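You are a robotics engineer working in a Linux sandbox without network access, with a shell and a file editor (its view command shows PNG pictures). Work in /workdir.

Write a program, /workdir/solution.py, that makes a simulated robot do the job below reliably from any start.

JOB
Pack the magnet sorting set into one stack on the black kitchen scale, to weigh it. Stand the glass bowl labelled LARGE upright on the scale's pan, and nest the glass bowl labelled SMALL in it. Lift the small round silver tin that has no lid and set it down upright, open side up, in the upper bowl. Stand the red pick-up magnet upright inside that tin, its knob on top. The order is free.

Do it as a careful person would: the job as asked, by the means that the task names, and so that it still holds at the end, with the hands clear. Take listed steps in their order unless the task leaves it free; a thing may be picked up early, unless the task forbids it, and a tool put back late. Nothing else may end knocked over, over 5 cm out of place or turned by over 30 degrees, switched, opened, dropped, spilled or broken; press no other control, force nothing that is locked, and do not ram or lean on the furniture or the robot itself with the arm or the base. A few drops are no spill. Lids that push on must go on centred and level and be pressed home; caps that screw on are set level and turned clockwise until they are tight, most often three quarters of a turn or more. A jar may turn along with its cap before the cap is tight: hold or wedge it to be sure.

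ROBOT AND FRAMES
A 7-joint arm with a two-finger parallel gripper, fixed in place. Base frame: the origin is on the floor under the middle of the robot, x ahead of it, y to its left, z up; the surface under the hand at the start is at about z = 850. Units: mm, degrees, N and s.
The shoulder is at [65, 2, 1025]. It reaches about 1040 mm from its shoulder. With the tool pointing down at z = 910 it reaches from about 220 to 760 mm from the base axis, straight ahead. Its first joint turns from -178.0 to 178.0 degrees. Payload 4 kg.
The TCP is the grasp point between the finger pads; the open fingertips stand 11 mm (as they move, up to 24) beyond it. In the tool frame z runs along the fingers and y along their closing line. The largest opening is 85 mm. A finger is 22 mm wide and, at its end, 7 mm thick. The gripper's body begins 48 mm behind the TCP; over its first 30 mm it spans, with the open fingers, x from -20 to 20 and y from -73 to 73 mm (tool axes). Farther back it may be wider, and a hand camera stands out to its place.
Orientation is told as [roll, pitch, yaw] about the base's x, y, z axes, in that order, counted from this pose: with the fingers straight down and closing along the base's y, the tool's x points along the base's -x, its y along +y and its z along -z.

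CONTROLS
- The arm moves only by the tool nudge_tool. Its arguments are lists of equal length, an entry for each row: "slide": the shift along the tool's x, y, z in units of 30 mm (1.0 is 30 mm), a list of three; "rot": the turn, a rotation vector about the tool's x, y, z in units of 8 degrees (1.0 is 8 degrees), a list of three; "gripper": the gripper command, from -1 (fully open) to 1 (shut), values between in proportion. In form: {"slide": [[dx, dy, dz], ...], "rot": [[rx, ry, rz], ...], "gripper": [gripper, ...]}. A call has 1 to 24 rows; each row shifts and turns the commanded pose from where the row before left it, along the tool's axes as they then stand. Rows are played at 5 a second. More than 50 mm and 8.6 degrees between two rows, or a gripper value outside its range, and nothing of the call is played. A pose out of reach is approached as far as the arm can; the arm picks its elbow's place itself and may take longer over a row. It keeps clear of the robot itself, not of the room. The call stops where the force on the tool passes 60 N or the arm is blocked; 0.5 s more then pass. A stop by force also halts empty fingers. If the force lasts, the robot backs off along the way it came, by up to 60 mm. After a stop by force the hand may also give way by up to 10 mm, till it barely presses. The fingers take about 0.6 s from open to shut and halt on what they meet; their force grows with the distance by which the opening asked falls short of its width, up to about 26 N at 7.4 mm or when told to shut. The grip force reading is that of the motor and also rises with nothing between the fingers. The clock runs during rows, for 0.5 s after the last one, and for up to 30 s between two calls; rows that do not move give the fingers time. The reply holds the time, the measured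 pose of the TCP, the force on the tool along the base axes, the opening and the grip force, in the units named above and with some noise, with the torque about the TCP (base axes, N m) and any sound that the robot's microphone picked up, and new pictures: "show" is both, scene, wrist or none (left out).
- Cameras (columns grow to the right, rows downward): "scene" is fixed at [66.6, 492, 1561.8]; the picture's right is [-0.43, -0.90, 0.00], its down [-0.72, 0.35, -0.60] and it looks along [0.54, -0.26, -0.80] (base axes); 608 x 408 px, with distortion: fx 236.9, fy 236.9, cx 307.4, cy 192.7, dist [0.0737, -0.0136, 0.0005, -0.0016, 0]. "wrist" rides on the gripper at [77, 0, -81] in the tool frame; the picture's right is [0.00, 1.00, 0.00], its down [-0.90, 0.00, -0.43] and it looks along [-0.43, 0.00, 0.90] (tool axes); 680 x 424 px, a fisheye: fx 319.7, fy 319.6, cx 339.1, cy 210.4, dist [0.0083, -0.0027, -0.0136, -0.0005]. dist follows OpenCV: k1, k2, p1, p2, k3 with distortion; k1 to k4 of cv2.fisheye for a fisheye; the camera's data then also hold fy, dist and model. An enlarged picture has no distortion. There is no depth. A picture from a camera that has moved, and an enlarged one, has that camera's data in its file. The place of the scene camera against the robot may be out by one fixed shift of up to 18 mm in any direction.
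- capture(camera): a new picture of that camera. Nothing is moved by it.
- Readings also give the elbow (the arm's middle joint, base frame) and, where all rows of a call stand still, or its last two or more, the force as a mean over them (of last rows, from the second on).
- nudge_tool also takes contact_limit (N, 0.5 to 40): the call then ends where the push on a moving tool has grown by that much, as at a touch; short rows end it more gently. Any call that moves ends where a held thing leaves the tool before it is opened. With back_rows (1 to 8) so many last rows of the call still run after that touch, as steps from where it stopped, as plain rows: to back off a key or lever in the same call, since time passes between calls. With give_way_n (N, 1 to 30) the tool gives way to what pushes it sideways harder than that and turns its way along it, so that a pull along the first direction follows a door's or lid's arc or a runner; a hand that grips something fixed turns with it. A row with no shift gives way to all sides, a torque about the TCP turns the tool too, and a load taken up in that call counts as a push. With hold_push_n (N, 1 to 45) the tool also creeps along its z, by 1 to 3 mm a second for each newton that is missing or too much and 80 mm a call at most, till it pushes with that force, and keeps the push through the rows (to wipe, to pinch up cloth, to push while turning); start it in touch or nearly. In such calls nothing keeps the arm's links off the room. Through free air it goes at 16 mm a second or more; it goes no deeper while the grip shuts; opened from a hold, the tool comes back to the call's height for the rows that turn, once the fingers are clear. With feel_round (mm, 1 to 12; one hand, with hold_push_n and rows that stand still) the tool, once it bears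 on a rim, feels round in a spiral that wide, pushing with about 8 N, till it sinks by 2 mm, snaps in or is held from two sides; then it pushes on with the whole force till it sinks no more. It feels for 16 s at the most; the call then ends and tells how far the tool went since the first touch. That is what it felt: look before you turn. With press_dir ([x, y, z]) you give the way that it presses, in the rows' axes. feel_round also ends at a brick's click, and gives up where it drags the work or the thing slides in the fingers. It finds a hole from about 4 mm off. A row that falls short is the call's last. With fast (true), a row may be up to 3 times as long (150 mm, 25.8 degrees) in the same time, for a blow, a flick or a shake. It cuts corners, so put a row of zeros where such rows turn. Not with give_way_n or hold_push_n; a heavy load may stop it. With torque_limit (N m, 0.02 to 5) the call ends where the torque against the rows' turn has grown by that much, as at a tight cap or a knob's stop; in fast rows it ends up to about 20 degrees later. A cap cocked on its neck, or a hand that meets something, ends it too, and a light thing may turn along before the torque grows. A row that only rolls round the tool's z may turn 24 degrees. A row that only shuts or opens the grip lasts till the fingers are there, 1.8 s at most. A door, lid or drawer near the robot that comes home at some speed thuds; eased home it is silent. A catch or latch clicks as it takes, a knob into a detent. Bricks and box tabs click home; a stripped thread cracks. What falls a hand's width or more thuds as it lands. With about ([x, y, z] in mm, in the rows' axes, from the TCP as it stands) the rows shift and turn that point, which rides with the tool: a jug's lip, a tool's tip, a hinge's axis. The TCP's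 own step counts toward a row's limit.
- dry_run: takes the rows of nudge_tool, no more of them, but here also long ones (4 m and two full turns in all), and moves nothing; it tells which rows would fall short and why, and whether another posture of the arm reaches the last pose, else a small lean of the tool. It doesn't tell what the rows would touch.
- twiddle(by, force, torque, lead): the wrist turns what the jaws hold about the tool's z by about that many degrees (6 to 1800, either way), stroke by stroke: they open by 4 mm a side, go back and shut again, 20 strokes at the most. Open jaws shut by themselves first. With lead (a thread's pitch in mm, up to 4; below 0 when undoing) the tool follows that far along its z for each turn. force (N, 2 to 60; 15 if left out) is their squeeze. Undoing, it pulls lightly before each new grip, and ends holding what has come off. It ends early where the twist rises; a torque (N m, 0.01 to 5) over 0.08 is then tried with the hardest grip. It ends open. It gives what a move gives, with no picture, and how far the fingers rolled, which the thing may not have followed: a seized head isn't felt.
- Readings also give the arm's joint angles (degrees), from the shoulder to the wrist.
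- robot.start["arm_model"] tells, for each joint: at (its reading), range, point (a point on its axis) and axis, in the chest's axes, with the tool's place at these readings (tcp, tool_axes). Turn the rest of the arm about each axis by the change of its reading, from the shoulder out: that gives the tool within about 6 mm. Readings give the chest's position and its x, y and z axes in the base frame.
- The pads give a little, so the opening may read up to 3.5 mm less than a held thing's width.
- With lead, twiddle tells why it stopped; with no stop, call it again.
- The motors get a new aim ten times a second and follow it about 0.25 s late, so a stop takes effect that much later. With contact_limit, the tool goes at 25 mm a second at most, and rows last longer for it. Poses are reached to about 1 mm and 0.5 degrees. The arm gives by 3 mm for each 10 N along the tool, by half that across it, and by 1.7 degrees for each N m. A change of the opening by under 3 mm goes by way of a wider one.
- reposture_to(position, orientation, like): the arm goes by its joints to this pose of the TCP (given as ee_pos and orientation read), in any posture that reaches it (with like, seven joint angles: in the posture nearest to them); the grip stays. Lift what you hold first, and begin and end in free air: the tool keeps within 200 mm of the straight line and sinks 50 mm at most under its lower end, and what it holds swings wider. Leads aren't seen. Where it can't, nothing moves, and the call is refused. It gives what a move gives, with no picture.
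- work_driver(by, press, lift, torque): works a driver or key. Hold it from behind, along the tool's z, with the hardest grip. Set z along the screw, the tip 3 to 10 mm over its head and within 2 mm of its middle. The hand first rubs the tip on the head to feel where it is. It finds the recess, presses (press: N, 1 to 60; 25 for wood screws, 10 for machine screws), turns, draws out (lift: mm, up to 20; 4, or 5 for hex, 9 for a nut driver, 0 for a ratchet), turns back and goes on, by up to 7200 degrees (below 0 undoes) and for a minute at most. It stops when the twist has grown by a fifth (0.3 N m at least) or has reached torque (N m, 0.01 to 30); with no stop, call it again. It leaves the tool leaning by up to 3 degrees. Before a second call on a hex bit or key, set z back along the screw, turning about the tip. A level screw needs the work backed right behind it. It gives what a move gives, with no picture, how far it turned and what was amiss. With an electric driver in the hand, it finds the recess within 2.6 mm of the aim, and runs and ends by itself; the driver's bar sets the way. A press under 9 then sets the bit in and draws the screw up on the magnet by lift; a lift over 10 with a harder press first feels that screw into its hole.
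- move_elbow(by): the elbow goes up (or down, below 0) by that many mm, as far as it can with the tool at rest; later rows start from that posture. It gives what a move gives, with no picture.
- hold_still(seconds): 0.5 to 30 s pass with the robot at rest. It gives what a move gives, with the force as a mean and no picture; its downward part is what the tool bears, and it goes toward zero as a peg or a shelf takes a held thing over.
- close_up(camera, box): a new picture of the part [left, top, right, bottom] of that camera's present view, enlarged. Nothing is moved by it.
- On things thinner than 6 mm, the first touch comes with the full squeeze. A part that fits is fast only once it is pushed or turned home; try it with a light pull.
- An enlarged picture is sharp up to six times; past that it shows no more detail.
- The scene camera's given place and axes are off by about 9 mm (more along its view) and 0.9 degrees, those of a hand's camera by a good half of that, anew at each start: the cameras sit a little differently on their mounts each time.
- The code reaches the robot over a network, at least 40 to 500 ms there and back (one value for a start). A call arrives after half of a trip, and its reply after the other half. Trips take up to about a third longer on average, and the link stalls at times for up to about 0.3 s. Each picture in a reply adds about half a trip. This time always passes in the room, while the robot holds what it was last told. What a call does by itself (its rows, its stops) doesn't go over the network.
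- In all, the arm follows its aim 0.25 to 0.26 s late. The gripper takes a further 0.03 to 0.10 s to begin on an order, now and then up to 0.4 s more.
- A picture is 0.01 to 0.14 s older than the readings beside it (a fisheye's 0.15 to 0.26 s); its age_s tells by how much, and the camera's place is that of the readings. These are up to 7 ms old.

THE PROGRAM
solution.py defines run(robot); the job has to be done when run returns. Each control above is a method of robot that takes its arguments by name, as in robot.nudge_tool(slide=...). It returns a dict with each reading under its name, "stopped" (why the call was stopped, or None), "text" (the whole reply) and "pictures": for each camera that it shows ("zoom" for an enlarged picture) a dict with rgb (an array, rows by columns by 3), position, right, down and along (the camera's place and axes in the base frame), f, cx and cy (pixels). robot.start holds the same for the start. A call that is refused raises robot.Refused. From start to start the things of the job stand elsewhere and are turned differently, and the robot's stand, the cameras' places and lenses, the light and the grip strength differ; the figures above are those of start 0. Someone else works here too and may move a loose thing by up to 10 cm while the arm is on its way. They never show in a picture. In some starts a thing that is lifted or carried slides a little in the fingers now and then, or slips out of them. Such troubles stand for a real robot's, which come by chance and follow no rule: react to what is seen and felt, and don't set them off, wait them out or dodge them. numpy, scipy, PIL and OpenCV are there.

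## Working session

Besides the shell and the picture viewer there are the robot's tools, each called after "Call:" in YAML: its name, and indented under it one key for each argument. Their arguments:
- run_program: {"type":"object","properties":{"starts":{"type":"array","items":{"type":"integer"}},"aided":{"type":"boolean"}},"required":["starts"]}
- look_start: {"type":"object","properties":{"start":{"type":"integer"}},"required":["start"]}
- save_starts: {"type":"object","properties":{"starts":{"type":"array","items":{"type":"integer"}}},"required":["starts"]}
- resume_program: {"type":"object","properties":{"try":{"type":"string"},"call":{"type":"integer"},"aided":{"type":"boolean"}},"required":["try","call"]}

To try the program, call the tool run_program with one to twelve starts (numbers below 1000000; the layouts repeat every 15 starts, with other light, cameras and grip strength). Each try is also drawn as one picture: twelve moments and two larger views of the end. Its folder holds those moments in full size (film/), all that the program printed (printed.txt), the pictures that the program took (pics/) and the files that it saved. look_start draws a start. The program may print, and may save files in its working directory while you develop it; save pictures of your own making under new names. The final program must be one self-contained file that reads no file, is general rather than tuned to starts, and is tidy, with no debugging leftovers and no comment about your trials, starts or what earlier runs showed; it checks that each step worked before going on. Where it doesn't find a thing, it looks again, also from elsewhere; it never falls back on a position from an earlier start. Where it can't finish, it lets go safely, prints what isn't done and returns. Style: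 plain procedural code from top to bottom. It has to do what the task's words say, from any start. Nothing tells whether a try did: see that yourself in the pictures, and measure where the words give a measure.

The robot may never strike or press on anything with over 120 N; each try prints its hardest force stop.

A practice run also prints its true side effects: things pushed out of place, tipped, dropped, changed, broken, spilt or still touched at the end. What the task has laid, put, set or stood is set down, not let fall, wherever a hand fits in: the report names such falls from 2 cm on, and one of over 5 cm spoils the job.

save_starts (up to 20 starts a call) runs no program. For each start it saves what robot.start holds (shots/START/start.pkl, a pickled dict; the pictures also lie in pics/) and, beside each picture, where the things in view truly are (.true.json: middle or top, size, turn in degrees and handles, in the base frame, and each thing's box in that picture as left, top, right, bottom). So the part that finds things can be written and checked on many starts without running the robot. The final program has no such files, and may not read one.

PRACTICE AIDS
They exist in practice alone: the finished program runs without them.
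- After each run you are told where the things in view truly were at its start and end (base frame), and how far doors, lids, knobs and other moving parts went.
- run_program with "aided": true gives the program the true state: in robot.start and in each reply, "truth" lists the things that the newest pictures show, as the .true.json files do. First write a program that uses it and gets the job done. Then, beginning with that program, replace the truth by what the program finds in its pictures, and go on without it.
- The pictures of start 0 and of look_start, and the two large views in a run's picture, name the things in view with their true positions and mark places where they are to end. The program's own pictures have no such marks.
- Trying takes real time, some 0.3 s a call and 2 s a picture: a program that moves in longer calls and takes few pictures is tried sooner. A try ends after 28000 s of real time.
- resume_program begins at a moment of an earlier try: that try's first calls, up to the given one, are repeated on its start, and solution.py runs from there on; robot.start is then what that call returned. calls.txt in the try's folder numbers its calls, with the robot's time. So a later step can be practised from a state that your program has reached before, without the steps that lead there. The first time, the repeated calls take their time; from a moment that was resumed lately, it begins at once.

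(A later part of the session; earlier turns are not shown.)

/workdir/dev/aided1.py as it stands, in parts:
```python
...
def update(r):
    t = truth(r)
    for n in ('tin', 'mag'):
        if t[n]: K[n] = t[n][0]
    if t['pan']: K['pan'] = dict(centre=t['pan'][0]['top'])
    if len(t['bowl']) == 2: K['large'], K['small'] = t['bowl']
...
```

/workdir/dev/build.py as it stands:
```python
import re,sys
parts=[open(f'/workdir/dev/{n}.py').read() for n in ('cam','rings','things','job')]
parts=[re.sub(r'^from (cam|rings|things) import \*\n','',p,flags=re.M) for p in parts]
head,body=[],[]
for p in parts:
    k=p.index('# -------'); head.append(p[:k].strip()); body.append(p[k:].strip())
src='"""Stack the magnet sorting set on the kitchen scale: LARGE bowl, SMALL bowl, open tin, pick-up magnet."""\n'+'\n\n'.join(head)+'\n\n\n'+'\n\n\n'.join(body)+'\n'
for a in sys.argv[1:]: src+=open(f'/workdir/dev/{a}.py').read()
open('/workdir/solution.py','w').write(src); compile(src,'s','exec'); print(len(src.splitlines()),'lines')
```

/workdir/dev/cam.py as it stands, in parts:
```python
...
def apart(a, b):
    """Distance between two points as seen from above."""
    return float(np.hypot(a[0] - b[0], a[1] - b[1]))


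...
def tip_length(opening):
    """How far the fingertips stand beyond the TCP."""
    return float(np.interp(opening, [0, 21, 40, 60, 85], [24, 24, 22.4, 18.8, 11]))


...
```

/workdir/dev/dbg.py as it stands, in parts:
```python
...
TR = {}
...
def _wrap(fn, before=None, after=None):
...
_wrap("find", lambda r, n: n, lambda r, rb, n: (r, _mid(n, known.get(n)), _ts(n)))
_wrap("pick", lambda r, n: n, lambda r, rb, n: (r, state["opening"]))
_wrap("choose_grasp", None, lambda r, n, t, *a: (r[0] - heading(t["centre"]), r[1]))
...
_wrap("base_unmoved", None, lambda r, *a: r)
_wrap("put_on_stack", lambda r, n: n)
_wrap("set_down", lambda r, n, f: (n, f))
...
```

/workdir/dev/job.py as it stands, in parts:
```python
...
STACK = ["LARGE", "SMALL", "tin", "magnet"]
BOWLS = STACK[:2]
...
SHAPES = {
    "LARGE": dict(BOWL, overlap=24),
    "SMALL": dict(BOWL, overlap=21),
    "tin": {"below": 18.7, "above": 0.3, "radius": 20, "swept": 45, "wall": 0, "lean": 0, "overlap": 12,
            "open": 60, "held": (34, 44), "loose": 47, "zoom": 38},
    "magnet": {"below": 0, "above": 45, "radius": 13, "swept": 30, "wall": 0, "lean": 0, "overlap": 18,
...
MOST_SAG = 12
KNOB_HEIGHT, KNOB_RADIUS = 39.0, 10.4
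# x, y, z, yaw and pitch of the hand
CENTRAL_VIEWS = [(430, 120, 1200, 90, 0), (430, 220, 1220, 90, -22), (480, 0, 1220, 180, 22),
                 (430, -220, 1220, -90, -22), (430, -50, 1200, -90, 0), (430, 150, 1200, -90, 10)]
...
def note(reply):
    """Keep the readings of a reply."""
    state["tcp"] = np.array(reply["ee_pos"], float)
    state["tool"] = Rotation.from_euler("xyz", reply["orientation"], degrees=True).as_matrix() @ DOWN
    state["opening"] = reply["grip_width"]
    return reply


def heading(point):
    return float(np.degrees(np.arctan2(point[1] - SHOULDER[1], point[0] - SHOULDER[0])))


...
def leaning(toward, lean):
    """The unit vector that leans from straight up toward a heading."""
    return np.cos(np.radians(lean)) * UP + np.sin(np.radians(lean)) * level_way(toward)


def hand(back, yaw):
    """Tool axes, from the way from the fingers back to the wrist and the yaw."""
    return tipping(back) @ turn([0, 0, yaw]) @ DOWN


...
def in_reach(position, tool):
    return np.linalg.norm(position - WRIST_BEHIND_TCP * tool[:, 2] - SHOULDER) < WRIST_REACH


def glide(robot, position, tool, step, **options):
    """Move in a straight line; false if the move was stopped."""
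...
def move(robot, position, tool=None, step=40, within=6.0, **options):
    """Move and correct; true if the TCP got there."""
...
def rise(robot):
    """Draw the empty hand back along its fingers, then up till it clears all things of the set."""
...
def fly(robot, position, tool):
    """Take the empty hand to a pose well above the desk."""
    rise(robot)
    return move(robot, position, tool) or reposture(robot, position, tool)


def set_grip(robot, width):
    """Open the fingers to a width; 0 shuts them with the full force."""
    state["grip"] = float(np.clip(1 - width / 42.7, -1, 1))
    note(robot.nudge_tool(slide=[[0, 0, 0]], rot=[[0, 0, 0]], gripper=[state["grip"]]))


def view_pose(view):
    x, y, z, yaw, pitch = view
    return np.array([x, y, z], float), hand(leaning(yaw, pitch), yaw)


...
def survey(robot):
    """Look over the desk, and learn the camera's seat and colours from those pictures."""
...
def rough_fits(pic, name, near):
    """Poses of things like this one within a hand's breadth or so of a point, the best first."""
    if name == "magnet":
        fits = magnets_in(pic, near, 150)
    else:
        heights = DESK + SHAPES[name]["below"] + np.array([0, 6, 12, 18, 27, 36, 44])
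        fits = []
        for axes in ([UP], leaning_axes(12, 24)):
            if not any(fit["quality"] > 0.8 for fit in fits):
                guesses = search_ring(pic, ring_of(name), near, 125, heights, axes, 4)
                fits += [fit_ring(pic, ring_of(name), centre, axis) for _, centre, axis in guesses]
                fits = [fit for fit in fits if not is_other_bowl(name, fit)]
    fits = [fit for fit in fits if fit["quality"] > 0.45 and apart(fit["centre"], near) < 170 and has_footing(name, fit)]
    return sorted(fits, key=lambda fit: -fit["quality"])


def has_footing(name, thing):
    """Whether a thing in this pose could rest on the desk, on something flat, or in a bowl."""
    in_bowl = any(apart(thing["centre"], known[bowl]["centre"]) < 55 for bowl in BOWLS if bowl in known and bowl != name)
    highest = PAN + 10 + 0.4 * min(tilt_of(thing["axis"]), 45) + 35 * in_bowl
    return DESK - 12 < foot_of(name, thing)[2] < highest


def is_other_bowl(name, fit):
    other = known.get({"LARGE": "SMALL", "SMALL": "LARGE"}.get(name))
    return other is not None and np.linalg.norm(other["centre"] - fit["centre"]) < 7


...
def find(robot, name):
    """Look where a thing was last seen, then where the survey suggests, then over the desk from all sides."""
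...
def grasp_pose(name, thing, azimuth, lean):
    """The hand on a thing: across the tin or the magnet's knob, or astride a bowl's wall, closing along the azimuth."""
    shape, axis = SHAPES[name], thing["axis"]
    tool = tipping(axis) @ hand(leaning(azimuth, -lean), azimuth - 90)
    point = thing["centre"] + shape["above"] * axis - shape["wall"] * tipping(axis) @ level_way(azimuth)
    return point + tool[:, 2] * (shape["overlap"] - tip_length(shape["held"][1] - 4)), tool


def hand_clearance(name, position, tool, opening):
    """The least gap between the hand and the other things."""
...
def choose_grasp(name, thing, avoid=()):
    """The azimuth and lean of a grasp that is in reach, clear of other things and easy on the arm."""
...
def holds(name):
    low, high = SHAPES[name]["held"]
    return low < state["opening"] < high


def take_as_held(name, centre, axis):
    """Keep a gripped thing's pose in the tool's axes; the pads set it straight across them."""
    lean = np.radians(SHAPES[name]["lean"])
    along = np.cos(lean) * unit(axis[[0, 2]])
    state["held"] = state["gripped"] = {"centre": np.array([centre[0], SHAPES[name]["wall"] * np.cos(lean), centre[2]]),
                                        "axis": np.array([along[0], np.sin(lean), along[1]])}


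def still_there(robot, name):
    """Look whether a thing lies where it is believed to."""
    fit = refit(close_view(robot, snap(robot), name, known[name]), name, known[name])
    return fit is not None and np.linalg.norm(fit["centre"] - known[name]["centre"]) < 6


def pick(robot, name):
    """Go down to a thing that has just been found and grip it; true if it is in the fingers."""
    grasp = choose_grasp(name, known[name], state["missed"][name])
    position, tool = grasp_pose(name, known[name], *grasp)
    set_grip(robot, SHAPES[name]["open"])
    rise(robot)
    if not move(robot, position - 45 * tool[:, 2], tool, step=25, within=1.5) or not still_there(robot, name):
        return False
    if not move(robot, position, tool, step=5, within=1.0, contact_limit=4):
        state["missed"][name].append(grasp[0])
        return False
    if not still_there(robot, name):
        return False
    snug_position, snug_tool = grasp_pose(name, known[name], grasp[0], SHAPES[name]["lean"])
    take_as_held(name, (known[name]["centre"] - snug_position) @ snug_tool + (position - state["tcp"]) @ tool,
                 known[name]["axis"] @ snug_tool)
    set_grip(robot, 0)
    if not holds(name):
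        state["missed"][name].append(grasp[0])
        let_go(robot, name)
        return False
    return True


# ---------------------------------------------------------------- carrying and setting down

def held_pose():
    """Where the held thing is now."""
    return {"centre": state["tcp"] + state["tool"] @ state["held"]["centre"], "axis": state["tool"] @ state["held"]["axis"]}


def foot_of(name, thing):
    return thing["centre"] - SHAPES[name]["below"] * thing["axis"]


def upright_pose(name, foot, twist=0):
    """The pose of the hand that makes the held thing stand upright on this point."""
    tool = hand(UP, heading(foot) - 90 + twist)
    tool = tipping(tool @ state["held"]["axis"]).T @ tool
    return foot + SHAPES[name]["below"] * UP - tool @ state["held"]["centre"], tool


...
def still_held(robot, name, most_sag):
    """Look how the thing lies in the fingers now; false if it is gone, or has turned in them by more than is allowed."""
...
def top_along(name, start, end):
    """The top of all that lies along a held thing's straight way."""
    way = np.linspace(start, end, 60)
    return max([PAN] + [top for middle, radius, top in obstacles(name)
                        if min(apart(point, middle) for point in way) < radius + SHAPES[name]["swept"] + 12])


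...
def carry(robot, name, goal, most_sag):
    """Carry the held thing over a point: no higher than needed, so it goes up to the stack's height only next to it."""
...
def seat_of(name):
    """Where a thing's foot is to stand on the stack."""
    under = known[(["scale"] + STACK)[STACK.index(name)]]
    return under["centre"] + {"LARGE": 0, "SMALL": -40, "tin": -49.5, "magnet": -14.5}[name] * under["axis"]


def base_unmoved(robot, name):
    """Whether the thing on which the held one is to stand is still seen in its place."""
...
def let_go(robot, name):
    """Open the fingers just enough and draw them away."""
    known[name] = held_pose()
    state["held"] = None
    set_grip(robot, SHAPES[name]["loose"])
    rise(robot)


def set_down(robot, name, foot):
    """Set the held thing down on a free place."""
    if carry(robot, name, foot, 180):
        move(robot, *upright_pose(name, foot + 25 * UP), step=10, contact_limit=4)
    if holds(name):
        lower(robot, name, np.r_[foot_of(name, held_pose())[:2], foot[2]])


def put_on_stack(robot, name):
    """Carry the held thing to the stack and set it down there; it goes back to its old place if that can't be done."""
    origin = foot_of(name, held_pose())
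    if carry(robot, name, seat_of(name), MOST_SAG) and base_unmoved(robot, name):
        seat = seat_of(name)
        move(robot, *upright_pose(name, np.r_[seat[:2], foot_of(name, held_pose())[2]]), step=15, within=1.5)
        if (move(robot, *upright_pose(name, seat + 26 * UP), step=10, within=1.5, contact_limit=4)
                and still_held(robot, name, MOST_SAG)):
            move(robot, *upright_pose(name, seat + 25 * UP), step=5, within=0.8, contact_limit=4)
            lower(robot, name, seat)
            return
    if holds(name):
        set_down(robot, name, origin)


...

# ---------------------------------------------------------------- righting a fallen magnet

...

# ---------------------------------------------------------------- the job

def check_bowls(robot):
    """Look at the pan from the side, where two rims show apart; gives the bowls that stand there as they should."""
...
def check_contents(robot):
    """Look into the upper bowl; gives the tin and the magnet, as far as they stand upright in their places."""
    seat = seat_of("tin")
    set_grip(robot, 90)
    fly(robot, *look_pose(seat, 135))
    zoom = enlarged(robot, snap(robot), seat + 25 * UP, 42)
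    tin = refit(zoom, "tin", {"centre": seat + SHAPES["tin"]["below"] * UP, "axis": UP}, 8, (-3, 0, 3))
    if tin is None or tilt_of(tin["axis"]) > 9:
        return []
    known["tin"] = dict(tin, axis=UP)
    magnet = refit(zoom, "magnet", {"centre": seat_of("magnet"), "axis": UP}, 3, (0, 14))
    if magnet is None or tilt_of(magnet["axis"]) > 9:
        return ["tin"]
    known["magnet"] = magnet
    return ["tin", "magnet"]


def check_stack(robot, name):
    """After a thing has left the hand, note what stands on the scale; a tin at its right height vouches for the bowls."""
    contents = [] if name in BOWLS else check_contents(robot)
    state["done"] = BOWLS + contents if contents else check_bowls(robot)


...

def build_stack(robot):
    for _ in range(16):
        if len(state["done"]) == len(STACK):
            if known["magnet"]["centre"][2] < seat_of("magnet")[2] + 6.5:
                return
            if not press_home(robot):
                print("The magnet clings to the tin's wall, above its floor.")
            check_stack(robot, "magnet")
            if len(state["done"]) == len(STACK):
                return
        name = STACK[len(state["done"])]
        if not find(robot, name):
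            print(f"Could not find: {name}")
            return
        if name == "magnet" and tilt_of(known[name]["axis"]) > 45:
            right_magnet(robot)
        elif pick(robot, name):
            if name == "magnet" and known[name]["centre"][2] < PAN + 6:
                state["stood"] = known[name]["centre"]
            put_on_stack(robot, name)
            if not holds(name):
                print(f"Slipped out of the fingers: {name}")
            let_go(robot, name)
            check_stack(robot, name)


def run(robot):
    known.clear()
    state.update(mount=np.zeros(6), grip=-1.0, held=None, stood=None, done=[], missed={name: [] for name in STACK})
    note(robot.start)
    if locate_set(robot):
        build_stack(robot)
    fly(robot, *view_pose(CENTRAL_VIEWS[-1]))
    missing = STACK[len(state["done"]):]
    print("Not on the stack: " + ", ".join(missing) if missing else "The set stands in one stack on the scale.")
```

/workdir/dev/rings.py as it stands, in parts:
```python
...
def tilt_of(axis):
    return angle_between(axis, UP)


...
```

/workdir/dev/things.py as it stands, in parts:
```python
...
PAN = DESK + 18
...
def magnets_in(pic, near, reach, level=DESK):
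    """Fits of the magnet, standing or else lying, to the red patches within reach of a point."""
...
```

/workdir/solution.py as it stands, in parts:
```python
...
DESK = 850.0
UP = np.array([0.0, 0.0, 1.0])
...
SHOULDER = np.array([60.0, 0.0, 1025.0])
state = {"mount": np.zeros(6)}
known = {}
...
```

```bash
cd /workdir && for s in 44 42 38; do echo "== $s"; grep -E "RESULT|touch_down|left the tool|TEXT|reposture|find -> \(False" runs/021_start$s/out.txt | sed 's/array//g; s/TRUE//' | cut -c1-130; done
```

```text
== 44
  14.3  reposture -> True
  75.1  RESULT alpha 0 go 0 tilt 87 dir 1  [199.0, 236.0, 861.0] tilt 93
  87.5  touch_down -> (True, ([211.4, 254.8, 875.1]), 38.1)
 100.2  TEXT time: 100.2 | ee_pos: [167.5, 212.9, 930.0] | orientation: [10.3, 61.6, 179.3] | wrist_force: [-0.3, -0.6, 0.0] | tor
 101.0  TEXT time: 101.0 | ee_pos: [167.5, 212.9, 930.1] | orientation: [10.2, 61.6, 179.3] | wrist_force: [0.3, -1.4, -0.2] | tor
 101.8  TEXT time: 101.8 | ee_pos: [167.5, 212.9, 930.1] | orientation: [10.2, 61.6, 179.3] | wrist_force: [0.4, 0.8, -1.1] | torq
 102.6  TEXT time: 102.6 | ee_pos: [167.5, 212.9, 930.1] | orientation: [10.3, 61.6, 179.3] | wrist_force: [-0.5, 1.0, -0.4] | tor
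 102.6  touch_down -> (np.False_, ([167.5, 212.9, 930.1]), 20.4)
 105.6  TEXT time: 105.6 | ee_pos: [142.1, 218.9, 978.8] | orientation: [9.1, 61.5, 178.3] | wrist_force: [-0.2, -0.4, -0.4] | tor
 114.8  RESULT alpha 0 go 1 tilt 58 dir 349  [213.0, 230.0, 861.0] tilt 93
 127.7  touch_down -> (True, ([229.8, 243.5, 875.3]), 38.4)
 140.1  TEXT time: 140.1 | ee_pos: [170.4, 211.1, 931.6] | orientation: [8.6, 61.2, 178.1] | wrist_force: [0.1, 0.1, 0.1] | torque
 140.9  TEXT time: 140.9 | ee_pos: [170.5, 211.1, 931.6] | orientation: [8.7, 61.2, 178.1] | wrist_force: [0.6, 0.3, 0.2] | torque
 141.7  TEXT time: 141.7 | ee_pos: [170.5, 211.1, 931.6] | orientation: [8.7, 61.2, 178.1] | wrist_force: [0.0, -0.7, -0.4] | torq
 142.5  TEXT time: 142.5 | ee_pos: [170.5, 211.1, 931.6] | orientation: [8.7, 61.2, 178.1] | wrist_force: [-0.5, -0.7, 0.0] | torq
 142.5  touch_down -> (np.False_, ([170.5, 211.1, 931.6]), 19.9)
 144.7  TEXT time: 144.7 | ee_pos: [150.8, 215.2, 941.8] | orientation: [8.6, 61.2, 178.1] | wrist_force: [0.9, 1.4, -0.2] | torqu
 146.3  TEXT time: 146.3 | ee_pos: [143.0, 216.9, 968.6] | orientation: [8.6, 61.0, 178.0] | wrist_force: [0.6, 0.6, 0.9] | torque
 147.1  TEXT time: 147.1 | ee_pos: [142.7, 217.0, 968.6] | orientation: [8.7, 61.2, 178.1] | wrist_force: [0.0, -0.3, 0.6] | torqu
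 147.9  TEXT time: 147.9 | ee_pos: [142.7, 217.0, 968.6] | orientation: [8.7, 61.2, 178.1] | wrist_force: [0.3, 0.0, 0.0] | torque
 148.7   TEXT time: 148.7 | ee_pos: [142.7, 217.0, 968.6] | orientation: [8.7, 61.2, 178.1] | wrist_force: [0.4, -0.9, 0.5] | torq
 149.5   TEXT time: 149.5 | ee_pos: [142.7, 217.0, 968.6] | orientation: [8.7, 61.2, 178.1] | wrist_force: [0.4, 0.4, 0.1] | torqu
 150.3   TEXT time: 150.3 | ee_pos: [142.7, 217.0, 968.6] | orientation: [8.7, 61.2, 178.1] | wrist_force: [-0.7, -0.2, 0.1] | tor
 158.1  RESULT alpha 0 go 2 tilt 90 dir 15  [198.0, 247.0, 861.0] tilt 93
 171.0  touch_down -> (True, ([205. , 269.1, 875.1]), 37.8)
 174.9  stopped: stopped in row 7: the held thing left the tool; the commande [205.3, 267.8, 936.5] [0.1, -1.0, 0.0] w 0.0
 184.6  RESULT alpha 0 go 3 tilt 92 dir 14  [199.0, 250.0, 861.0] tilt 93
 196.2  touch_down -> (True, ([205.4, 270. , 875.3]), 38.2)
 207.4  TEXT time: 207.4 | ee_pos: [168.0, 213.9, 930.5] | orientation: [10.4, 62.0, 179.7] | wrist_force: [-0.2, 0.3, -0.8] | tor
 208.2  TEXT time: 208.2 | ee_pos: [168.1, 213.8, 930.4] | orientation: [10.5, 62.1, 179.9] | wrist_force: [-0.3, 0.3, -1.1] | tor
 209.0  TEXT time: 209.0 | ee_pos: [168.1, 213.8, 930.4] | orientation: [10.5, 62.0, 179.9] | wrist_force: [0.5, 0.1, -0.1] | torq
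 209.8  TEXT time: 209.8 | ee_pos: [168.1, 213.8, 930.4] | orientation: [10.5, 62.0, 179.9] | wrist_force: [-0.2, -0.7, 0.6] | tor
 209.8  touch_down -> (np.False_, ([168.1, 213.8, 930.4]), 20.5)
 212.6  TEXT time: 212.6 | ee_pos: [141.7, 219.4, 945.2] | orientation: [10.5, 62.0, 179.9] | wrist_force: [-0.7, 0.8, -0.2] | tor
 213.4  TEXT time: 213.4 | ee_pos: [141.8, 219.3, 945.2] | orientation: [10.5, 62.0, 179.9] | wrist_force: [0.6, -0.2, 0.3] | torq
 214.2  TEXT time: 214.2 | ee_pos: [141.8, 219.3, 945.2] | orientation: [10.5, 62.0, 179.9] | wrist_force: [-0.1, 0.5, -0.9] | tor
 234.7  RESULT alpha 180 go 0 tilt 91 dir 36  [178.0, 247.0, 861.0] tilt 93
 246.9  touch_down -> (True, ([176.2, 268.5, 875.3]), 37.7)
 251.5  stopped: stopped in row 1: the held thing left the tool; the commande [175.3, 268.0, 943.9] [-0.4, -0.2, 0.9] w 0.0
 258.3  RESULT alpha 180 go 1 tilt 97 dir 9  [180.0, 272.0, 861.0] tilt 93
 270.0  touch_down -> (True, ([184.7, 291.7, 875.1]), 37.9)
 274.1  stopped: stopped in row 7: the held thing left the tool; the commande [184.7, 295.4, 935.2] [-0.2, 0.1, 0.2] w 0.0
 283.8  RESULT alpha 180 go 2 tilt 92 dir 16  [181.0, 276.0, 861.0] tilt 93
 297.2  touch_down -> (True, ([185.3, 298.9, 875.3]), 38.2)
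 308.8  TEXT time: 308.8 | ee_pos: [166.0, 213.2, 930.2] | orientation: [11.2, 62.0, -179.3] | wrist_force: [-1.0, -0.4, -0.9] | t
 309.6  TEXT time: 309.6 | ee_pos: [166.2, 213.1, 929.4] | orientation: [10.1, 62.1, 179.8] | wrist_force: [0.5, 0.5, -0.6] | torq
 310.4  TEXT time: 310.4 | ee_pos: [166.5, 213.0, 929.4] | orientation: [10.1, 62.1, 179.8] | wrist_force: [-0.5, -0.4, -0.2] | to
 311.2  TEXT time: 311.2 | ee_pos: [166.5, 213.0, 929.3] | orientation: [10.1, 62.1, 179.8] | wrist_force: [0.2, 0.9, 0.1] | torqu
 311.2  touch_down -> (np.False_, ([166.5, 213. , 929.3]), 20.4)
 313.0  TEXT time: 313.0 | ee_pos: [166.5, 213.0, 929.3] | orientation: [10.1, 62.1, 179.8] | wrist_force: [-0.5, 0.0, 0.5] | torq
 313.8  TEXT time: 313.8 | ee_pos: [166.5, 213.0, 929.3] | orientation: [10.1, 62.1, 179.8] | wrist_force: [-0.4, -0.6, 0.2] | tor
 314.6  TEXT time: 314.6 | ee_pos: [166.5, 213.0, 929.3] | orientation: [10.1, 62.1, 179.8] | wrist_force: [-0.3, -0.1, -0.3] | to
 315.4  TEXT time: 315.4 | ee_pos: [166.5, 213.0, 929.3] | orientation: [10.1, 62.1, 179.8] | wrist_force: [0.1, -0.4, 0.1] | torq
 316.2  TEXT time: 316.2 | ee_pos: [166.5, 213.0, 929.3] | orientation: [10.1, 62.1, 179.8] | wrist_force: [0.2, 0.4, 0.5] | torqu
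 317.0  TEXT time: 317.0 | ee_pos: [166.5, 213.0, 929.3] | orientation: [10.1, 62.1, 179.8] | wrist_force: [-0.5, 0.8, -0.1] | tor
 317.8   TEXT time: 317.8 | ee_pos: [166.5, 213.0, 929.3] | orientation: [10.1, 62.1, 179.8] | wrist_force: [0.3, -0.2, 1.1] | tor
 318.6   TEXT time: 318.6 | ee_pos: [166.5, 213.0, 929.3] | orientation: [10.1, 62.1, 179.8] | wrist_force: [-1.0, 0.7, 0.3] | tor
 319.4   TEXT time: 319.4 | ee_pos: [166.5, 213.0, 929.3] | orientation: [10.1, 62.1, 179.8] | wrist_force: [0.0, -0.5, -0.5] | to
 320.2   TEXT time: 320.2 | ee_pos: [166.5, 213.0, 929.3] | orientation: [10.1, 62.1, 179.8] | wrist_force: [0.4, -0.3, -0.5] | to
 321.0   TEXT time: 321.0 | ee_pos: [166.5, 213.0, 929.3] | orientation: [10.1, 62.1, 179.8] | wrist_force: [1.1, 0.0, 1.5] | torq
 321.8   TEXT time: 321.8 | ee_pos: [166.5, 213.0, 929.3] | orientation: [10.1, 62.1, 179.8] | wrist_force: [-0.4, 0.8, 0.8] | tor
 329.8  RESULT alpha 180 go 3 tilt 88 dir 340  [211.0, 232.0, 861.0] tilt 93
 343.5  touch_down -> (True, ([227.3, 245.5, 875.4]), 38.6)
 357.1  TEXT time: 357.1 | ee_pos: [169.7, 211.9, 931.4] | orientation: [8.0, 60.6, 177.5] | wrist_force: [0.3, -0.3, -1.4] | torq
 357.9  TEXT time: 357.9 | ee_pos: [169.7, 212.0, 931.5] | orientation: [8.0, 60.6, 177.4] | wrist_force: [1.1, 0.3, -0.2] | torqu
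 358.7  TEXT time: 358.7 | ee_pos: [169.7, 212.0, 931.5] | orientation: [8.0, 60.6, 177.5] | wrist_force: [-0.4, 1.1, -0.7] | torq
 359.5  TEXT time: 359.5 | ee_pos: [169.7, 212.0, 931.5] | orientation: [8.0, 60.6, 177.5] | wrist_force: [0.0, -0.1, 0.1] | torqu
 359.5  touch_down -> (np.False_, ([169.7, 212. , 931.5]), 20.5)
 361.5  TEXT time: 361.5 | ee_pos: [151.4, 215.6, 942.1] | orientation: [8.0, 60.5, 177.4] | wrist_force: [0.0, 0.3, 0.3] | torque
 363.1  TEXT time: 363.1 | ee_pos: [142.5, 218.2, 966.8] | orientation: [7.9, 60.4, 177.4] | wrist_force: [0.7, -0.4, 1.5] | torqu
 363.9  TEXT time: 363.9 | ee_pos: [142.5, 218.2, 966.7] | orientation: [8.0, 60.9, 177.4] | wrist_force: [-0.3, 1.0, -0.4] | torq
 364.7  TEXT time: 364.7 | ee_pos: [142.5, 218.2, 966.7] | orientation: [8.0, 60.9, 177.4] | wrist_force: [0.2, 0.2, -0.1] | torqu
 365.5   TEXT time: 365.5 | ee_pos: [142.5, 218.2, 966.7] | orientation: [8.0, 60.9, 177.4] | wrist_force: [-0.4, 0.1, -0.5] | tor
 366.3   TEXT time: 366.3 | ee_pos: [142.5, 218.2, 966.7] | orientation: [8.0, 60.9, 177.4] | wrist_force: [-0.1, 0.0, -0.3] | tor
 367.1   TEXT time: 367.1 | ee_pos: [142.5, 218.2, 966.7] | orientation: [8.0, 60.9, 177.4] | wrist_force: [0.0, 0.6, 0.4] | torqu
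 387.9  RESULT alpha 45 go 0 tilt 93 dir 36  [181.0, 243.0, 861.0] tilt 93
 399.7  touch_down -> (True, ([178.4, 264.7, 875.3]), 37.9)
 413.1  TEXT time: 413.1 | ee_pos: [167.9, 212.3, 931.9] | orientation: [11.7, 62.1, -178.4] | wrist_force: [0.3, -0.7, 0.3] | tor
 413.9  TEXT time: 413.9 | ee_pos: [167.9, 212.3, 930.6] | orientation: [10.8, 62.7, -179.2] | wrist_force: [-0.1, 1.1, -1.0] | to
 414.7  TEXT time: 414.7 | ee_pos: [167.9, 212.3, 930.7] | orientation: [10.8, 62.7, -179.3] | wrist_force: [0.4, 0.1, 0.4] | torq
 415.5  TEXT time: 415.5 | ee_pos: [167.9, 212.3, 930.7] | orientation: [10.8, 62.7, -179.3] | wrist_force: [-0.3, 0.1, -0.1] | to
 415.5  touch_down -> (np.False_, ([167.9, 212.3, 930.7]), 21.2)
 417.5  TEXT time: 417.5 | ee_pos: [158.4, 213.9, 936.8] | orientation: [10.7, 62.5, -179.3] | wrist_force: [1.0, 0.1, -0.2] | tor
 418.3  TEXT time: 418.3 | ee_pos: [158.4, 213.9, 936.8] | orientation: [10.8, 62.5, -179.2] | wrist_force: [0.0, -0.2, -0.4] | to
 419.1  TEXT time: 419.1 | ee_pos: [158.4, 213.9, 936.8] | orientation: [10.8, 62.5, -179.3] | wrist_force: [0.4, -0.2, 0.0] | tor
 419.9  TEXT time: 419.9 | ee_pos: [158.4, 213.9, 936.8] | orientation: [10.8, 62.5, -179.3] | wrist_force: [0.2, -0.3, -0.4] | to
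 420.6  TEXT time: 420.6 | ee_pos: [158.4, 213.9, 936.8] | orientation: [10.8, 62.5, -179.3] | wrist_force: [0.5, -0.1, 0.3] | tor
 421.4  TEXT time: 421.4 | ee_pos: [158.4, 213.9, 936.8] | orientation: [10.8, 62.5, -179.3] | wrist_force: [-0.1, 0.5, 0.0] | tor
 422.2   TEXT time: 422.2 | ee_pos: [158.4, 213.9, 936.8] | orientation: [10.8, 62.5, -179.3] | wrist_force: [-0.1, -0.7, 0.2] | t
 423.0   TEXT time: 423.0 | ee_pos: [158.4, 213.9, 936.8] | orientation: [10.8, 62.5, -179.3] | wrist_force: [0.4, -0.1, 0.1] | to
 424.0   TEXT time: 424.0 | ee_pos: [150.1, 215.7, 940.9] | orientation: [10.7, 62.5, -179.3] | wrist_force: [0.5, -0.4, -0.3] | t
 424.8   TEXT time: 424.8 | ee_pos: [150.2, 215.6, 940.9] | orientation: [10.8, 62.5, -179.2] | wrist_force: [0.0, 0.7, 0.5] | tor
 425.6   TEXT time: 425.6 | ee_pos: [150.2, 215.6, 941.0] | orientation: [10.8, 62.5, -179.3] | wrist_force: [-0.7, 0.1, 0.3] | to
 426.4   TEXT time: 426.4 | ee_pos: [150.2, 215.6, 941.0] | orientation: [10.8, 62.5, -179.3] | wrist_force: [0.7, -1.0, 0.2] | to
 434.6  RESULT alpha 45 go 1 tilt 84 dir 270  [213.0, 189.0, 861.0] tilt 93
 450.0  touch_down -> (True, ([231.2, 179.4, 875.2]), 38.6)
 457.9  TEXT time: 457.9 | ee_pos: [190.7, 198.6, 935.5] | orientation: [-11.7, 31.7, 157.2] | wrist_force: [0.1, 0.1, 0.4] | torq
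 458.6  TEXT time: 458.6 | ee_pos: [190.8, 198.4, 935.6] | orientation: [-11.7, 31.7, 157.2] | wrist_force: [-0.4, 0.5, -0.2] | to
 459.4  TEXT time: 459.4 | ee_pos: [190.8, 198.4, 935.6] | orientation: [-11.7, 31.7, 157.2] | wrist_force: [-0.9, 0.0, 0.2] | tor
 461.2  TEXT time: 461.2 | ee_pos: [190.7, 198.4, 935.6] | orientation: [-11.7, 31.7, 157.2] | wrist_force: [-0.1, 0.0, 0.1] | tor
 462.0  TEXT time: 462.0 | ee_pos: [190.7, 198.4, 935.6] | orientation: [-11.7, 31.7, 157.2] | wrist_force: [1.4, -0.5, 0.3] | tor
 462.8  TEXT time: 462.8 | ee_pos: [190.7, 198.4, 935.6] | orientation: [-11.7, 31.7, 157.2] | wrist_force: [0.8, -0.2, 0.3] | tor
 537.5  find -> (False, 'None', ' [125.0, 202.0, 751.0] tilt 93')
== 42
  12.8  reposture -> True
  78.1  RESULT alpha 0 go 0 tilt 0 dir 1  [492.0, -6.0, 872.0] tilt 0
  92.3  RESULT alpha 180 go 0 tilt 90 dir 175  [413.0, -1.0, 861.0] tilt 93
 104.3  touch_down -> (True, ([392.5,  -0.1, 875.2]), 38.1)
 122.9  touch_down -> (False, ([450.7,   8.2, 915.8]), 20.2)
 134.4  RESULT alpha 180 go 1 tilt 76 dir 305  [486.0, -28.0, 869.0] tilt 82
 143.7  touch_down -> (False, ([494.8, -45.5, 929.6]), 38.0)
 151.0  RESULT alpha 180 go 2 tilt 76 dir 311  [485.0, -30.0, 869.0] tilt 81
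 161.2  touch_down -> (False, ([495.1, -45.7, 908.5]), 37.6)
 168.6  RESULT alpha 180 go 3 tilt 78 dir 324  [481.0, -40.0, 870.0] tilt 81
 176.9  touch_down -> (False, ([492.3, -53.1, 932.7]), 38.0)
 196.2  RESULT alpha 45 go 0 tilt 77 dir 321  [484.0, -29.0, 870.0] tilt 79
 204.9  touch_down -> (False, ([495.5, -42.9, 934.4]), 37.9)
 211.8  RESULT alpha 45 go 1 tilt 78 dir 319  [484.0, -28.0, 870.0] tilt 80
 220.3  touch_down -> (False, ([495. , -41.7, 934.6]), 37.9)
 227.4  RESULT alpha 45 go 2 tilt 77 dir 320  [484.0, -28.0, 870.0] tilt 80
 235.9  touch_down -> (False, ([494. , -41.6, 932.6]), 37.9)
 242.8  RESULT alpha 45 go 3 tilt 77 dir 320  [484.0, -28.0, 870.0] tilt 80
 251.4  touch_down -> (False, ([495.9, -41.2, 934.7]), 37.9)
 271.0  RESULT alpha 225 go 0 tilt 77 dir 318  [483.0, -26.0, 870.0] tilt 80
 280.0  touch_down -> (False, ([494.6, -39.3, 932.4]), 37.9)
 286.9  RESULT alpha 225 go 1 tilt 77 dir 318  [483.0, -25.0, 870.0] tilt 80
 295.6  touch_down -> (False, ([493.5, -39.3, 933.9]), 37.9)
 302.7  RESULT alpha 225 go 2 tilt 78 dir 318  [483.0, -25.0, 870.0] tilt 80
 311.4  touch_down -> (False, ([493.9, -39. , 933.6]), 37.9)
 318.4  RESULT alpha 225 go 3 tilt 77 dir 318  [482.0, -24.0, 870.0] tilt 80
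 324.6  touch_down -> (False, ([494. , -38.2, 932.8]), 37.9)
 344.4  RESULT alpha 90 go 0 tilt 76 dir 315  [480.0, -17.0, 869.0] tilt 81
 353.6  touch_down -> (False, ([491.6, -31.9, 930.8]), 38.3)
 360.6  RESULT alpha 90 go 1 tilt 78 dir 313  [479.0, -11.0, 869.0] tilt 82
 369.3  touch_down -> (False, ([489.6, -25.7, 932.3]), 38.3)
 376.7  RESULT alpha 90 go 2 tilt 77 dir 307  [477.0, -6.0, 869.0] tilt 83
 387.4  touch_down -> (True, ([487.2, -21.7, 903.2]), 38.3)
 400.1  RESULT alpha 90 go 3 tilt 81 dir 309  [468.0, -7.0, 868.0] tilt 86
 411.2  touch_down -> (True, ([478.1, -20.7, 900.6]), 37.7)
 439.2  RESULT alpha 270 go 0 tilt 84 dir 285  [466.0, 0.0, 868.0] tilt 90
 448.0  touch_down -> (True, ([470.6, -17.1, 893.5]), 38.0)
 459.4  RESULT alpha 270 go 1 tilt 86 dir 298  [462.0, -13.0, 867.0] tilt 92
 470.9  touch_down -> (True, ([469.2, -28. , 896.4]), 37.6)
 483.8  RESULT alpha 270 go 2 tilt 88 dir 295  [460.0, -18.0, 867.0] tilt 93
 495.6  touch_down -> (True, ([466.7, -34.1, 891.9]), 38.0)
 510.2  RESULT alpha 270 go 3 tilt 87 dir 328  [463.0, -27.0, 867.0] tilt 93
 521.2  touch_down -> (True, ([476.6, -37. , 893.6]), 37.4)
 546.2  RESULT alpha 135 go 0 tilt 87 dir 355  [465.0, -40.0, 867.0] tilt 93
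 553.9  touch_down -> (False, ([481.3, -44.5, 928.8]), 37.8)
 560.0  RESULT alpha 135 go 1 tilt 88 dir 352  [466.0, -35.0, 867.0] tilt 93
 569.9  touch_down -> (True, ([482.8, -40.6, 894.1]), 37.8)
 580.9  RESULT alpha 135 go 2 tilt 88 dir 1  [471.0, -26.0, 867.0] tilt 93
 591.4  touch_down -> (True, ([490.6, -29.1, 895.9]), 37.8)
 603.9  RESULT alpha 135 go 3 tilt 90 dir 3  [464.0, -38.0, 867.0] tilt 93
 619.3  touch_down -> (True, ([480.6, -40.5, 887.9]), 37.5)
 636.3  touch_down -> (True, ([456.1,  -5.5, 892.4]), 10.8)
 659.9  RESULT alpha 315 go 0 tilt 92 dir 121  [455.0, -20.0, 867.0] tilt 93
 669.4  touch_down -> (True, ([447.1,  -2.4, 895.1]), 38.0)
 680.9  RESULT alpha 315 go 1 tilt 90 dir 142  [466.0, -19.0, 867.0] tilt 93
 691.4  touch_down -> (True, ([450.7,  -7. , 892.1]), 38.1)
 702.9  RESULT alpha 315 go 2 tilt 91 dir 126  [455.0, -31.0, 867.0] tilt 93
 712.6  touch_down -> (True, ([445.7, -14.5, 892.4]), 37.7)
 724.0  RESULT alpha 315 go 3 tilt 91 dir 133  [465.0, -26.0, 867.0] tilt 93
 735.4  touch_down -> (True, ([453.3, -10.5, 891.5]), 38.1)
== 38
   3.6  reposture -> True
 126.6  RESULT alpha 0 go 0 tilt 0 dir 65  [268.0, -435.0, 872.0] tilt 0
 142.2  RESULT alpha 180 go 0 tilt 0 dir 65  [251.0, -401.0, 872.0] tilt 0
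 157.5  RESULT alpha 45 go 0 tilt 91 dir 44  [283.0, -412.0, 861.0] tilt 93
 169.5  touch_down -> (True, ([ 301.3, -418.4,  875.3]), 38.2)
 184.4  touch_down -> (True, ([ 235.6, -405.2,  892. ]), 20.4)
 192.0  RESULT alpha 45 go 1 tilt 0 dir 65  [252.0, -403.0, 872.0] tilt 0
 207.7  RESULT alpha 225 go 0 tilt 87 dir 232  [219.0, -396.0, 861.0] tilt 93
 224.8  touch_down -> (True, ([ 199.3, -390.6,  875.1]), 38.0)
 247.7  touch_down -> (True, ([ 236.9, -405.9,  892.9]), 20.9)
 255.4  RESULT alpha 225 go 1 tilt 0 dir 65  [253.0, -404.0, 872.0] tilt 0
 273.6  RESULT alpha 90 go 0 tilt 92 dir 86  [286.0, -391.0, 861.0] tilt 93
 285.4  touch_down -> (True, ([ 304.4, -382.9,  875.3]), 38.0)
 300.8  touch_down -> (True, ([ 235.9, -404.4,  893.3]), 20.8)
 308.5  RESULT alpha 90 go 1 tilt 0 dir 64  [253.0, -403.0, 872.0] tilt 0
 326.8  RESULT alpha 270 go 0 tilt 85 dir 270  [221.0, -417.0, 861.0] tilt 93
 342.9  touch_down -> (True, ([ 202.8, -424.9,  875.3]), 37.9)
 360.8  touch_down -> (True, ([ 234.9, -406.5,  893.2]), 20.3)
 368.5  RESULT alpha 270 go 1 tilt 0 dir 65  [251.0, -405.0, 872.0] tilt 0
 384.4  RESULT alpha 135 go 0 tilt 92 dir 143  [258.0, -371.0, 861.0] tilt 93
 397.5  touch_down -> (True, ([ 261.9, -351.4,  875.2]), 37.8)
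 414.0  touch_down -> (True, ([ 235.6, -405.4,  893.6]), 20.5)
 421.5  RESULT alpha 135 go 1 tilt 0 dir 65  [252.0, -401.0, 872.0] tilt 0
 437.4  RESULT alpha 315 go 0 tilt 87 dir 320  [241.0, -435.0, 861.0] tilt 93
 451.3  touch_down -> (True, ([ 234.3, -455.2,  875.3]), 38.0)
 467.6  touch_down -> (True, ([ 235.9, -406. ,  895.1]), 20.3)
 474.9  RESULT alpha 315 go 1 tilt 0 dir 65  [252.0, -402.0, 872.0] tilt 0
```

```bash
cd /workdir/dev && cp job.py job_v4.py && python3 - <<'E'
s=open('job.py').read()
def rep(a,b,cnt=1):
    global s
    assert s.count(a)==cnt,(a,s.count(a))
    s=s.replace(a,b)
def between(a,b,new):
    global s
    i=s.index(a); j=s.index(b,i) if b else len(s)
    s=s[:i]+new+s[j:]

rep('''        fits = magnets_in(pic, near, 150)
''','''        fits = magnets_in(pic, near, 150, PAN + 25 if in_bowl(name, near) else DESK)
''')
between('def has_footing','def is_other_bowl','''def in_bowl(name, point):
    return any(apart(point, known[bowl]["centre"]) < 55 for bowl in BOWLS if bowl in known and bowl != name)


def has_footing(name, thing):
    """Whether a thing in this pose could rest on the desk, on something flat, or in a bowl."""
    highest = PAN + 10 + 0.4 * min(tilt_of(thing["axis"]), 45) + 40 * in_bowl(name, thing["centre"])
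    return DESK - 12 < foot_of(name, thing)[2] < highest


''')
between('def pick(','# ---------------------------------------------------------------- carrying','''def pick(robot, name, wary):
    """Go down to a thing that has just been found and grip it; true if it is in the fingers."""
    grasp = choose_grasp(name, known[name], state["missed"][name])
    position, tool = grasp_pose(name, known[name], *grasp)
    set_grip(robot, SHAPES[name]["open"])
    rise(robot)
    if not move(robot, position - 45 * tool[:, 2], tool, step=25, within=1.5):
        state["missed"][name].append(grasp[0])
        return False
    if wary and not still_there(robot, name):
        return False
    if not move(robot, position, tool, step=5, within=1.0, contact_limit=4):
        state["missed"][name].append(grasp[0])
        return False
    if wary and not still_there(robot, name):
        return False
    snug_position, snug_tool = grasp_pose(name, known[name], grasp[0], SHAPES[name]["lean"])
    take_as_held(name, (known[name]["centre"] - snug_position) @ snug_tool + (position - state["tcp"]) @ tool,
                 known[name]["axis"] @ snug_tool)
    set_grip(robot, 0)
    if not holds(name):
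        state["missed"][name].append(grasp[0])
        let_go(robot, name)
        return False
    return True


''')
between('def put_on_stack','# ---------------------------------------------------------------- righting','''def put_on_stack(robot, name, wary):
    """Carry the held thing to the stack and set it down there; it goes back to its old place if that can't be done."""
    origin = foot_of(name, held_pose())
    if tilt_of(known[name]["axis"]) < 5 and origin[2] < PAN - 2:
        state["vacant"].append(origin)
    most_sag = MOST_SAG if wary else 2 * MOST_SAG
    if carry(robot, name, seat_of(name), most_sag) and (base_unmoved(robot, name) or not wary):
        seat = seat_of(name)
        move(robot, *upright_pose(name, np.r_[seat[:2], foot_of(name, held_pose())[2]]), step=15, within=1.5)
        if (move(robot, *upright_pose(name, seat + 26 * UP), step=10, within=1.5, contact_limit=4)
                and still_held(robot, name, most_sag)):
            move(robot, *upright_pose(name, seat + 25 * UP), step=5, within=0.8, contact_limit=4)
            lower(robot, name, seat)
            return
    if holds(name):
        set_down(robot, name, origin)


''')
between('# ---------------------------------------------------------------- righting','# ---------------------------------------------------------------- the job','''# ---------------------------------------------------------------- mishaps with the magnet

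def press_home(robot):
    """The magnet clings to the tin's wall if it brushes it: push it down to the floor with the shut fingertips."""
    knob = known["magnet"]["centre"] + SHAPES["magnet"]["above"] * known["magnet"]["axis"]
    seated = seat_of("magnet")[2] + SHAPES["magnet"]["above"] + tip_length(0)
    set_grip(robot, 0)
    if move(robot, knob + (tip_length(0) + 12) * UP, hand(UP, heading(knob) - 90), step=15, within=1.0, contact_limit=4):
        glide(robot, np.r_[knob[:2], seated - 25], state["tool"], 2, contact_limit=35)
    rise(robot)


def knob_grasp(knob, lean, side):
    """The hand on the lying magnet's knob, leaning toward that end, with the camera at that end (side 1) or the other."""
    toward = np.degrees(np.arctan2(*known["magnet"]["axis"][1::-1]))
    yaw = heading(knob) + np.clip((toward + 90 * (1 + side) - heading(knob)) % 360, 15, 345)
    tool = hand(leaning(yaw + 180, lean), yaw)
    return knob - tool @ [0.15 * lean, 0, tip_length(2 * KNOB_RADIUS) - 8], tool


def room_for(position, tool):
    return hand_clearance("magnet", position, tool, KNOB_OPENING) if in_reach(position + 50 * UP, tool) else -100.0


def touch_down(robot, position, tool):
    """Come straight down to about a pose; true if the hand or what it holds touches there."""
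    return (move(robot, position + 18 * UP, tool, step=10, within=1.5, contact_limit=4)
            and not glide(robot, position - 20 * UP, tool, 2, contact_limit=3))


def right_magnet(robot):
    """Grip the fallen magnet at a slant, turn the hand till it is upright, and stand it on a free place.

    Where there is no room for the slant, it is gripped from above and laid out there for another go.
    """
    knob = known["magnet"]["centre"] + KNOB_HEIGHT * known["magnet"]["axis"]
    place = min(state["vacant"], default=knob - KNOB_RADIUS * UP,
                key=lambda foot: abs(apart(foot, SHOULDER) - 480) + 0.2 * apart(foot, knob))
    grasps = [(lean, *knob_grasp(knob, lean, side)) for lean, side in ((25, 1), (0, 1), (0, -1))]
    lean, position, tool = max(grasps, key=lambda grasp: min(room_for(*grasp[1:]), 5))
    in_hand = (knob - position) @ tool
    set_grip(robot, KNOB_OPENING)
    if not (fly(robot, position + 90 * UP, tool) and touch_down(robot, position, tool)):
        return
    move(robot, state["tcp"] + 2 * UP, tool, within=1.0)
    set_grip(robot, 0)
    clear = top_along("magnet", knob, place) + KNOB_HEIGHT + 20
    if holds("magnet") and move(robot, np.r_[knob[:2], clear] - tool @ in_hand, step=10):
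        ways = heading(place) + np.array([-110, 110])
        laid = [(place + KNOB_RADIUS * UP, hand(UP, way)) for way in ways]
        stood = [(place + KNOB_HEIGHT * UP, hand(leaning(way, 90 - lean), way)) for way in ways]
        for poses in [stood, laid] if lean else [laid]:
            position, tool = max(((point - tool @ in_hand, tool) for point, tool in poses), key=lambda pose: room_for(*pose))
            if move(robot, np.r_[place[:2], clear] - tool @ in_hand, tool, step=15) and touch_down(robot, position, tool):
                break
            if not holds("magnet"):
                break
    set_grip(robot, KNOB_OPENING)
    known["magnet"] = {"centre": state["tcp"] + state["tool"] @ in_hand, "axis": UP}
    rise(robot)


''')
rep('KNOB_HEIGHT, KNOB_RADIUS = 39.0, 10.4','KNOB_HEIGHT, KNOB_RADIUS, KNOB_OPENING = 39.0, 10.4, 38')
rep('''    if magnet is None or tilt_of(magnet["axis"]) > 9:
        return ["tin"]
''','''    if magnet is None or tilt_of(magnet["axis"]) > 9 or magnet["centre"][2] > seat_of("magnet")[2] + 6.5:
        return ["tin"]
''')
between('def build_stack',None,'''def build_stack(robot):
    """Add the next thing that is missing from the stack, again and again, till it is whole or nothing more can be done."""
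    tries = dict.fromkeys(STACK + ["press"], 0)
    while len(state["done"]) < len(STACK):
        name = STACK[len(state["done"])]
        tries[name] += 1
        if tries[name] > 10:
            print(f"Could not place: {name}")
            return
        if not find(robot, name):
            print(f"Could not find: {name}")
            return
        thing, wary = known[name], tries[name] % 4 > 0
        if name == "magnet" and in_bowl(name, thing["centre"]):
            tries["press"] += 1
            if tries["press"] > 2 or tilt_of(thing["axis"]) > 30 or apart(thing["centre"], known["tin"]["centre"]) > 12:
                print("The magnet clings to the tin out of its place, and one hand can't part them.")
                return
            press_home(robot)
            check_stack(robot, name)
        elif name == "magnet" and tilt_of(thing["axis"]) > 45:
            right_magnet(robot)
        elif pick(robot, name, wary):
            put_on_stack(robot, name, wary)
            if not holds(name):
                print(f"Slipped out of the fingers: {name}")
            let_go(robot, name)
            check_stack(robot, name)


def give_up(robot):
    """Lower whatever the fingers hold till it rests, and open them."""
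    if state["grip"] == 1 and state["opening"] > 2:
        glide(robot, np.r_[state["tcp"][:2], DESK + 20], state["tool"], 4, contact_limit=3)
        set_grip(robot, state["opening"] + 12)
    rise(robot)


def run(robot):
    known.clear()
    state.update(mount=np.zeros(6), grip=-1.0, held=None, done=[], vacant=[], missed={name: [] for name in STACK})
    note(robot.start)
    try:
        if locate_set(robot):
            build_stack(robot)
        else:
            print("Could not find the scale.")
        fly(robot, *view_pose(CENTRAL_VIEWS[-1]))
    except robot.Refused as refusal:
        print(f"The robot refused a call: {refusal}")
        give_up(robot)
    missing = STACK[len(state["done"]):]
    print("Not on the stack: " + ", ".join(missing) if missing else "The set stands in one stack on the scale.")
''')
open('job.py','w').write(s)
d=open('dbg.py').read()
d=d.replace('_wrap("pick", lambda r, n: n, lambda r, rb, n: (r, state["opening"]))','_wrap("pick", lambda r, n, w: n, lambda r, rb, n, w: (r, state["opening"]))')
d=d.replace('_wrap("put_on_stack", lambda r, n: n)','_wrap("put_on_stack", lambda r, n, w: n)\n_wrap("right_magnet", lambda r: "")\n_wrap("touch_down", None, lambda r, *a: (r, state["tcp"], state["opening"]))')
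open('dbg.py','w').write(d)
E
cat > exp4.py <<'E'


# ======== experiment: the stack stands but for the magnet, which is then put in off centre
def locate_set(robot):
    rise(robot)
    survey(robot)
    known["scale"] = {"centre": np.array(TR["scale"]["top"], float), "axis": UP}
    state["done"] = check_bowls(robot)
    check_stack(robot, "tin")
    return True
_lower = lower
def lower(robot, name, seat):
    seat = seat + OFFSET
    move(robot, *upright_pose(name, seat + 25 * UP), step=5, within=0.8, contact_limit=4)
    _lower(robot, name, seat)
OFFSET = np.array([4.6, 0, 0])
E
python3 build.py dbg exp4; for s in 018_start30 018_start32 018_start36; do t=$(grep "check_stack -> \['LARGE', 'SMALL', 'tin'\]" ../runs/$s/out.txt | awk '{print $1}'); echo $s $t; awk -v t=$t '$2<=t+0.05{l=$0} END{print l}' ../runs/$s/calls.txt; done
```

```text
1394 lines
018_start30 198.0
135 198.0 s nudge_tool
018_start32 178.3
132 178.3 s nudge_tool
018_start36 196.7
131 196.7 s nudge_tool
```

Call:
resume_program:
  try: "018_start30"
  call: 135
  aided: true

```text
start 30: the program ran to its end; ended at 296 s after 71 calls; force stops 0; side effects: none; picture: runs/022_start30/film.png
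truly, at the start (base frame, mm): glass bowl middle [731.0, 290.0, 890.0], turned -90.0 degrees; kitchen scale pan top [368.0, 465.0, 868.0], turned -90.0 degrees; glass bowl middle [499.0, 16.0, 890.0], turned -90.0 degrees; silver disc tin middle [548.0, 254.0, 871.0], turned 61.0 degrees; pick-up magnet middle [325.0, 316.0, 872.0], turned -118.0 degrees; tied cable bundle middle [607.0, -82.0, 861.0], turned -90.0 degrees; plywood base board middle [619.0, 155.0, 856.0], turned -85.0 degrees; bend of the ribbon cable middle [723.0, 89.0, 870.0], turned to 0.0 degrees (shut -80.0, open 80.0); bend of the ribbon cable middle [746.0, 30.0, 884.0], turned to 0.0 degrees (shut -80.0, open 80.0); bend of the ribbon cable middle [741.0, -25.0, 879.0], turned to 0.1 degrees (shut -80.0, open 80.0); bend of the ribbon cable middle [721.0, -73.0, 869.0], turned to 0.1 degrees (shut -80.0, open 80.0); video cable middle [663.0, -168.0, 862.0]; bend of the ribbon cable middle [728.0, -112.0, 889.0], turned to -0.0 degrees (shut -80.0, open 80.0); red magnet lead middle [714.0, -105.0, 859.0]; bend of the ribbon cable middle [763.0, -106.0, 898.0], turned to 0.0 degrees (shut -80.0, open 80.0); white jumper wire middle [757.0, -157.0, 886.0]
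truly, at the end (base frame, mm): glass bowl middle [369.0, 464.0, 896.0], turned -57.0 degrees; kitchen scale pan top [368.0, 465.0, 868.0], turned -90.0 degrees; glass bowl middle [369.0, 464.0, 910.0], turned -34.0 degrees; silver disc tin middle [372.0, 467.0, 896.0], turned 90.0 degrees; pick-up magnet middle [375.0, 468.0, 914.0], turned -112.0 degrees; plywood base board middle [619.0, 155.0, 856.0], turned -85.0 degrees; bend of the ribbon cable middle [723.0, 89.0, 870.0], turned to 0.0 degrees (shut -80.0, open 80.0)
truly, parts that move: bend of the ribbon cable turns from -80 (shut) to 80 (open) degrees: 0 at the start, 0 to 0 on the way, 0 at the end; bend of the ribbon cable turns from -80 (shut) to 80 (open) degrees: 0 at the start, 0 to 0 on the way, 0 at the end; bend of the ribbon cable turns from -80 (shut) to 80 (open) degrees: 0.1 at the start, 0.1 to 0.1 on the way, 0.1 at the end; bend of the ribbon cable turns from -80 (shut) to 80 (open) degrees: 0.1 at the start, 0.1 to 0.1 on the way, 0.1 at the end; bend of the ribbon cable turns from -80 (shut) to 80 (open) degrees: -0 at the start, -0 to -0 on the way, -0 at the end; bend of the ribbon cable turns from -80 (shut) to 80 (open) degrees: 0 at the start, 0 to 0 on the way, 0 at the end; bend of the ribbon cable turns from -80 (shut) to 80 (open) degrees: 0 at the start, 0 to 0 on the way, 0 at the end; kitchen scale tare button slides from 0 (shut) to 2 (open) mm: -0 at the start, -0 to -0 on the way, -0 at the end
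The set stands in one stack on the scale.
```

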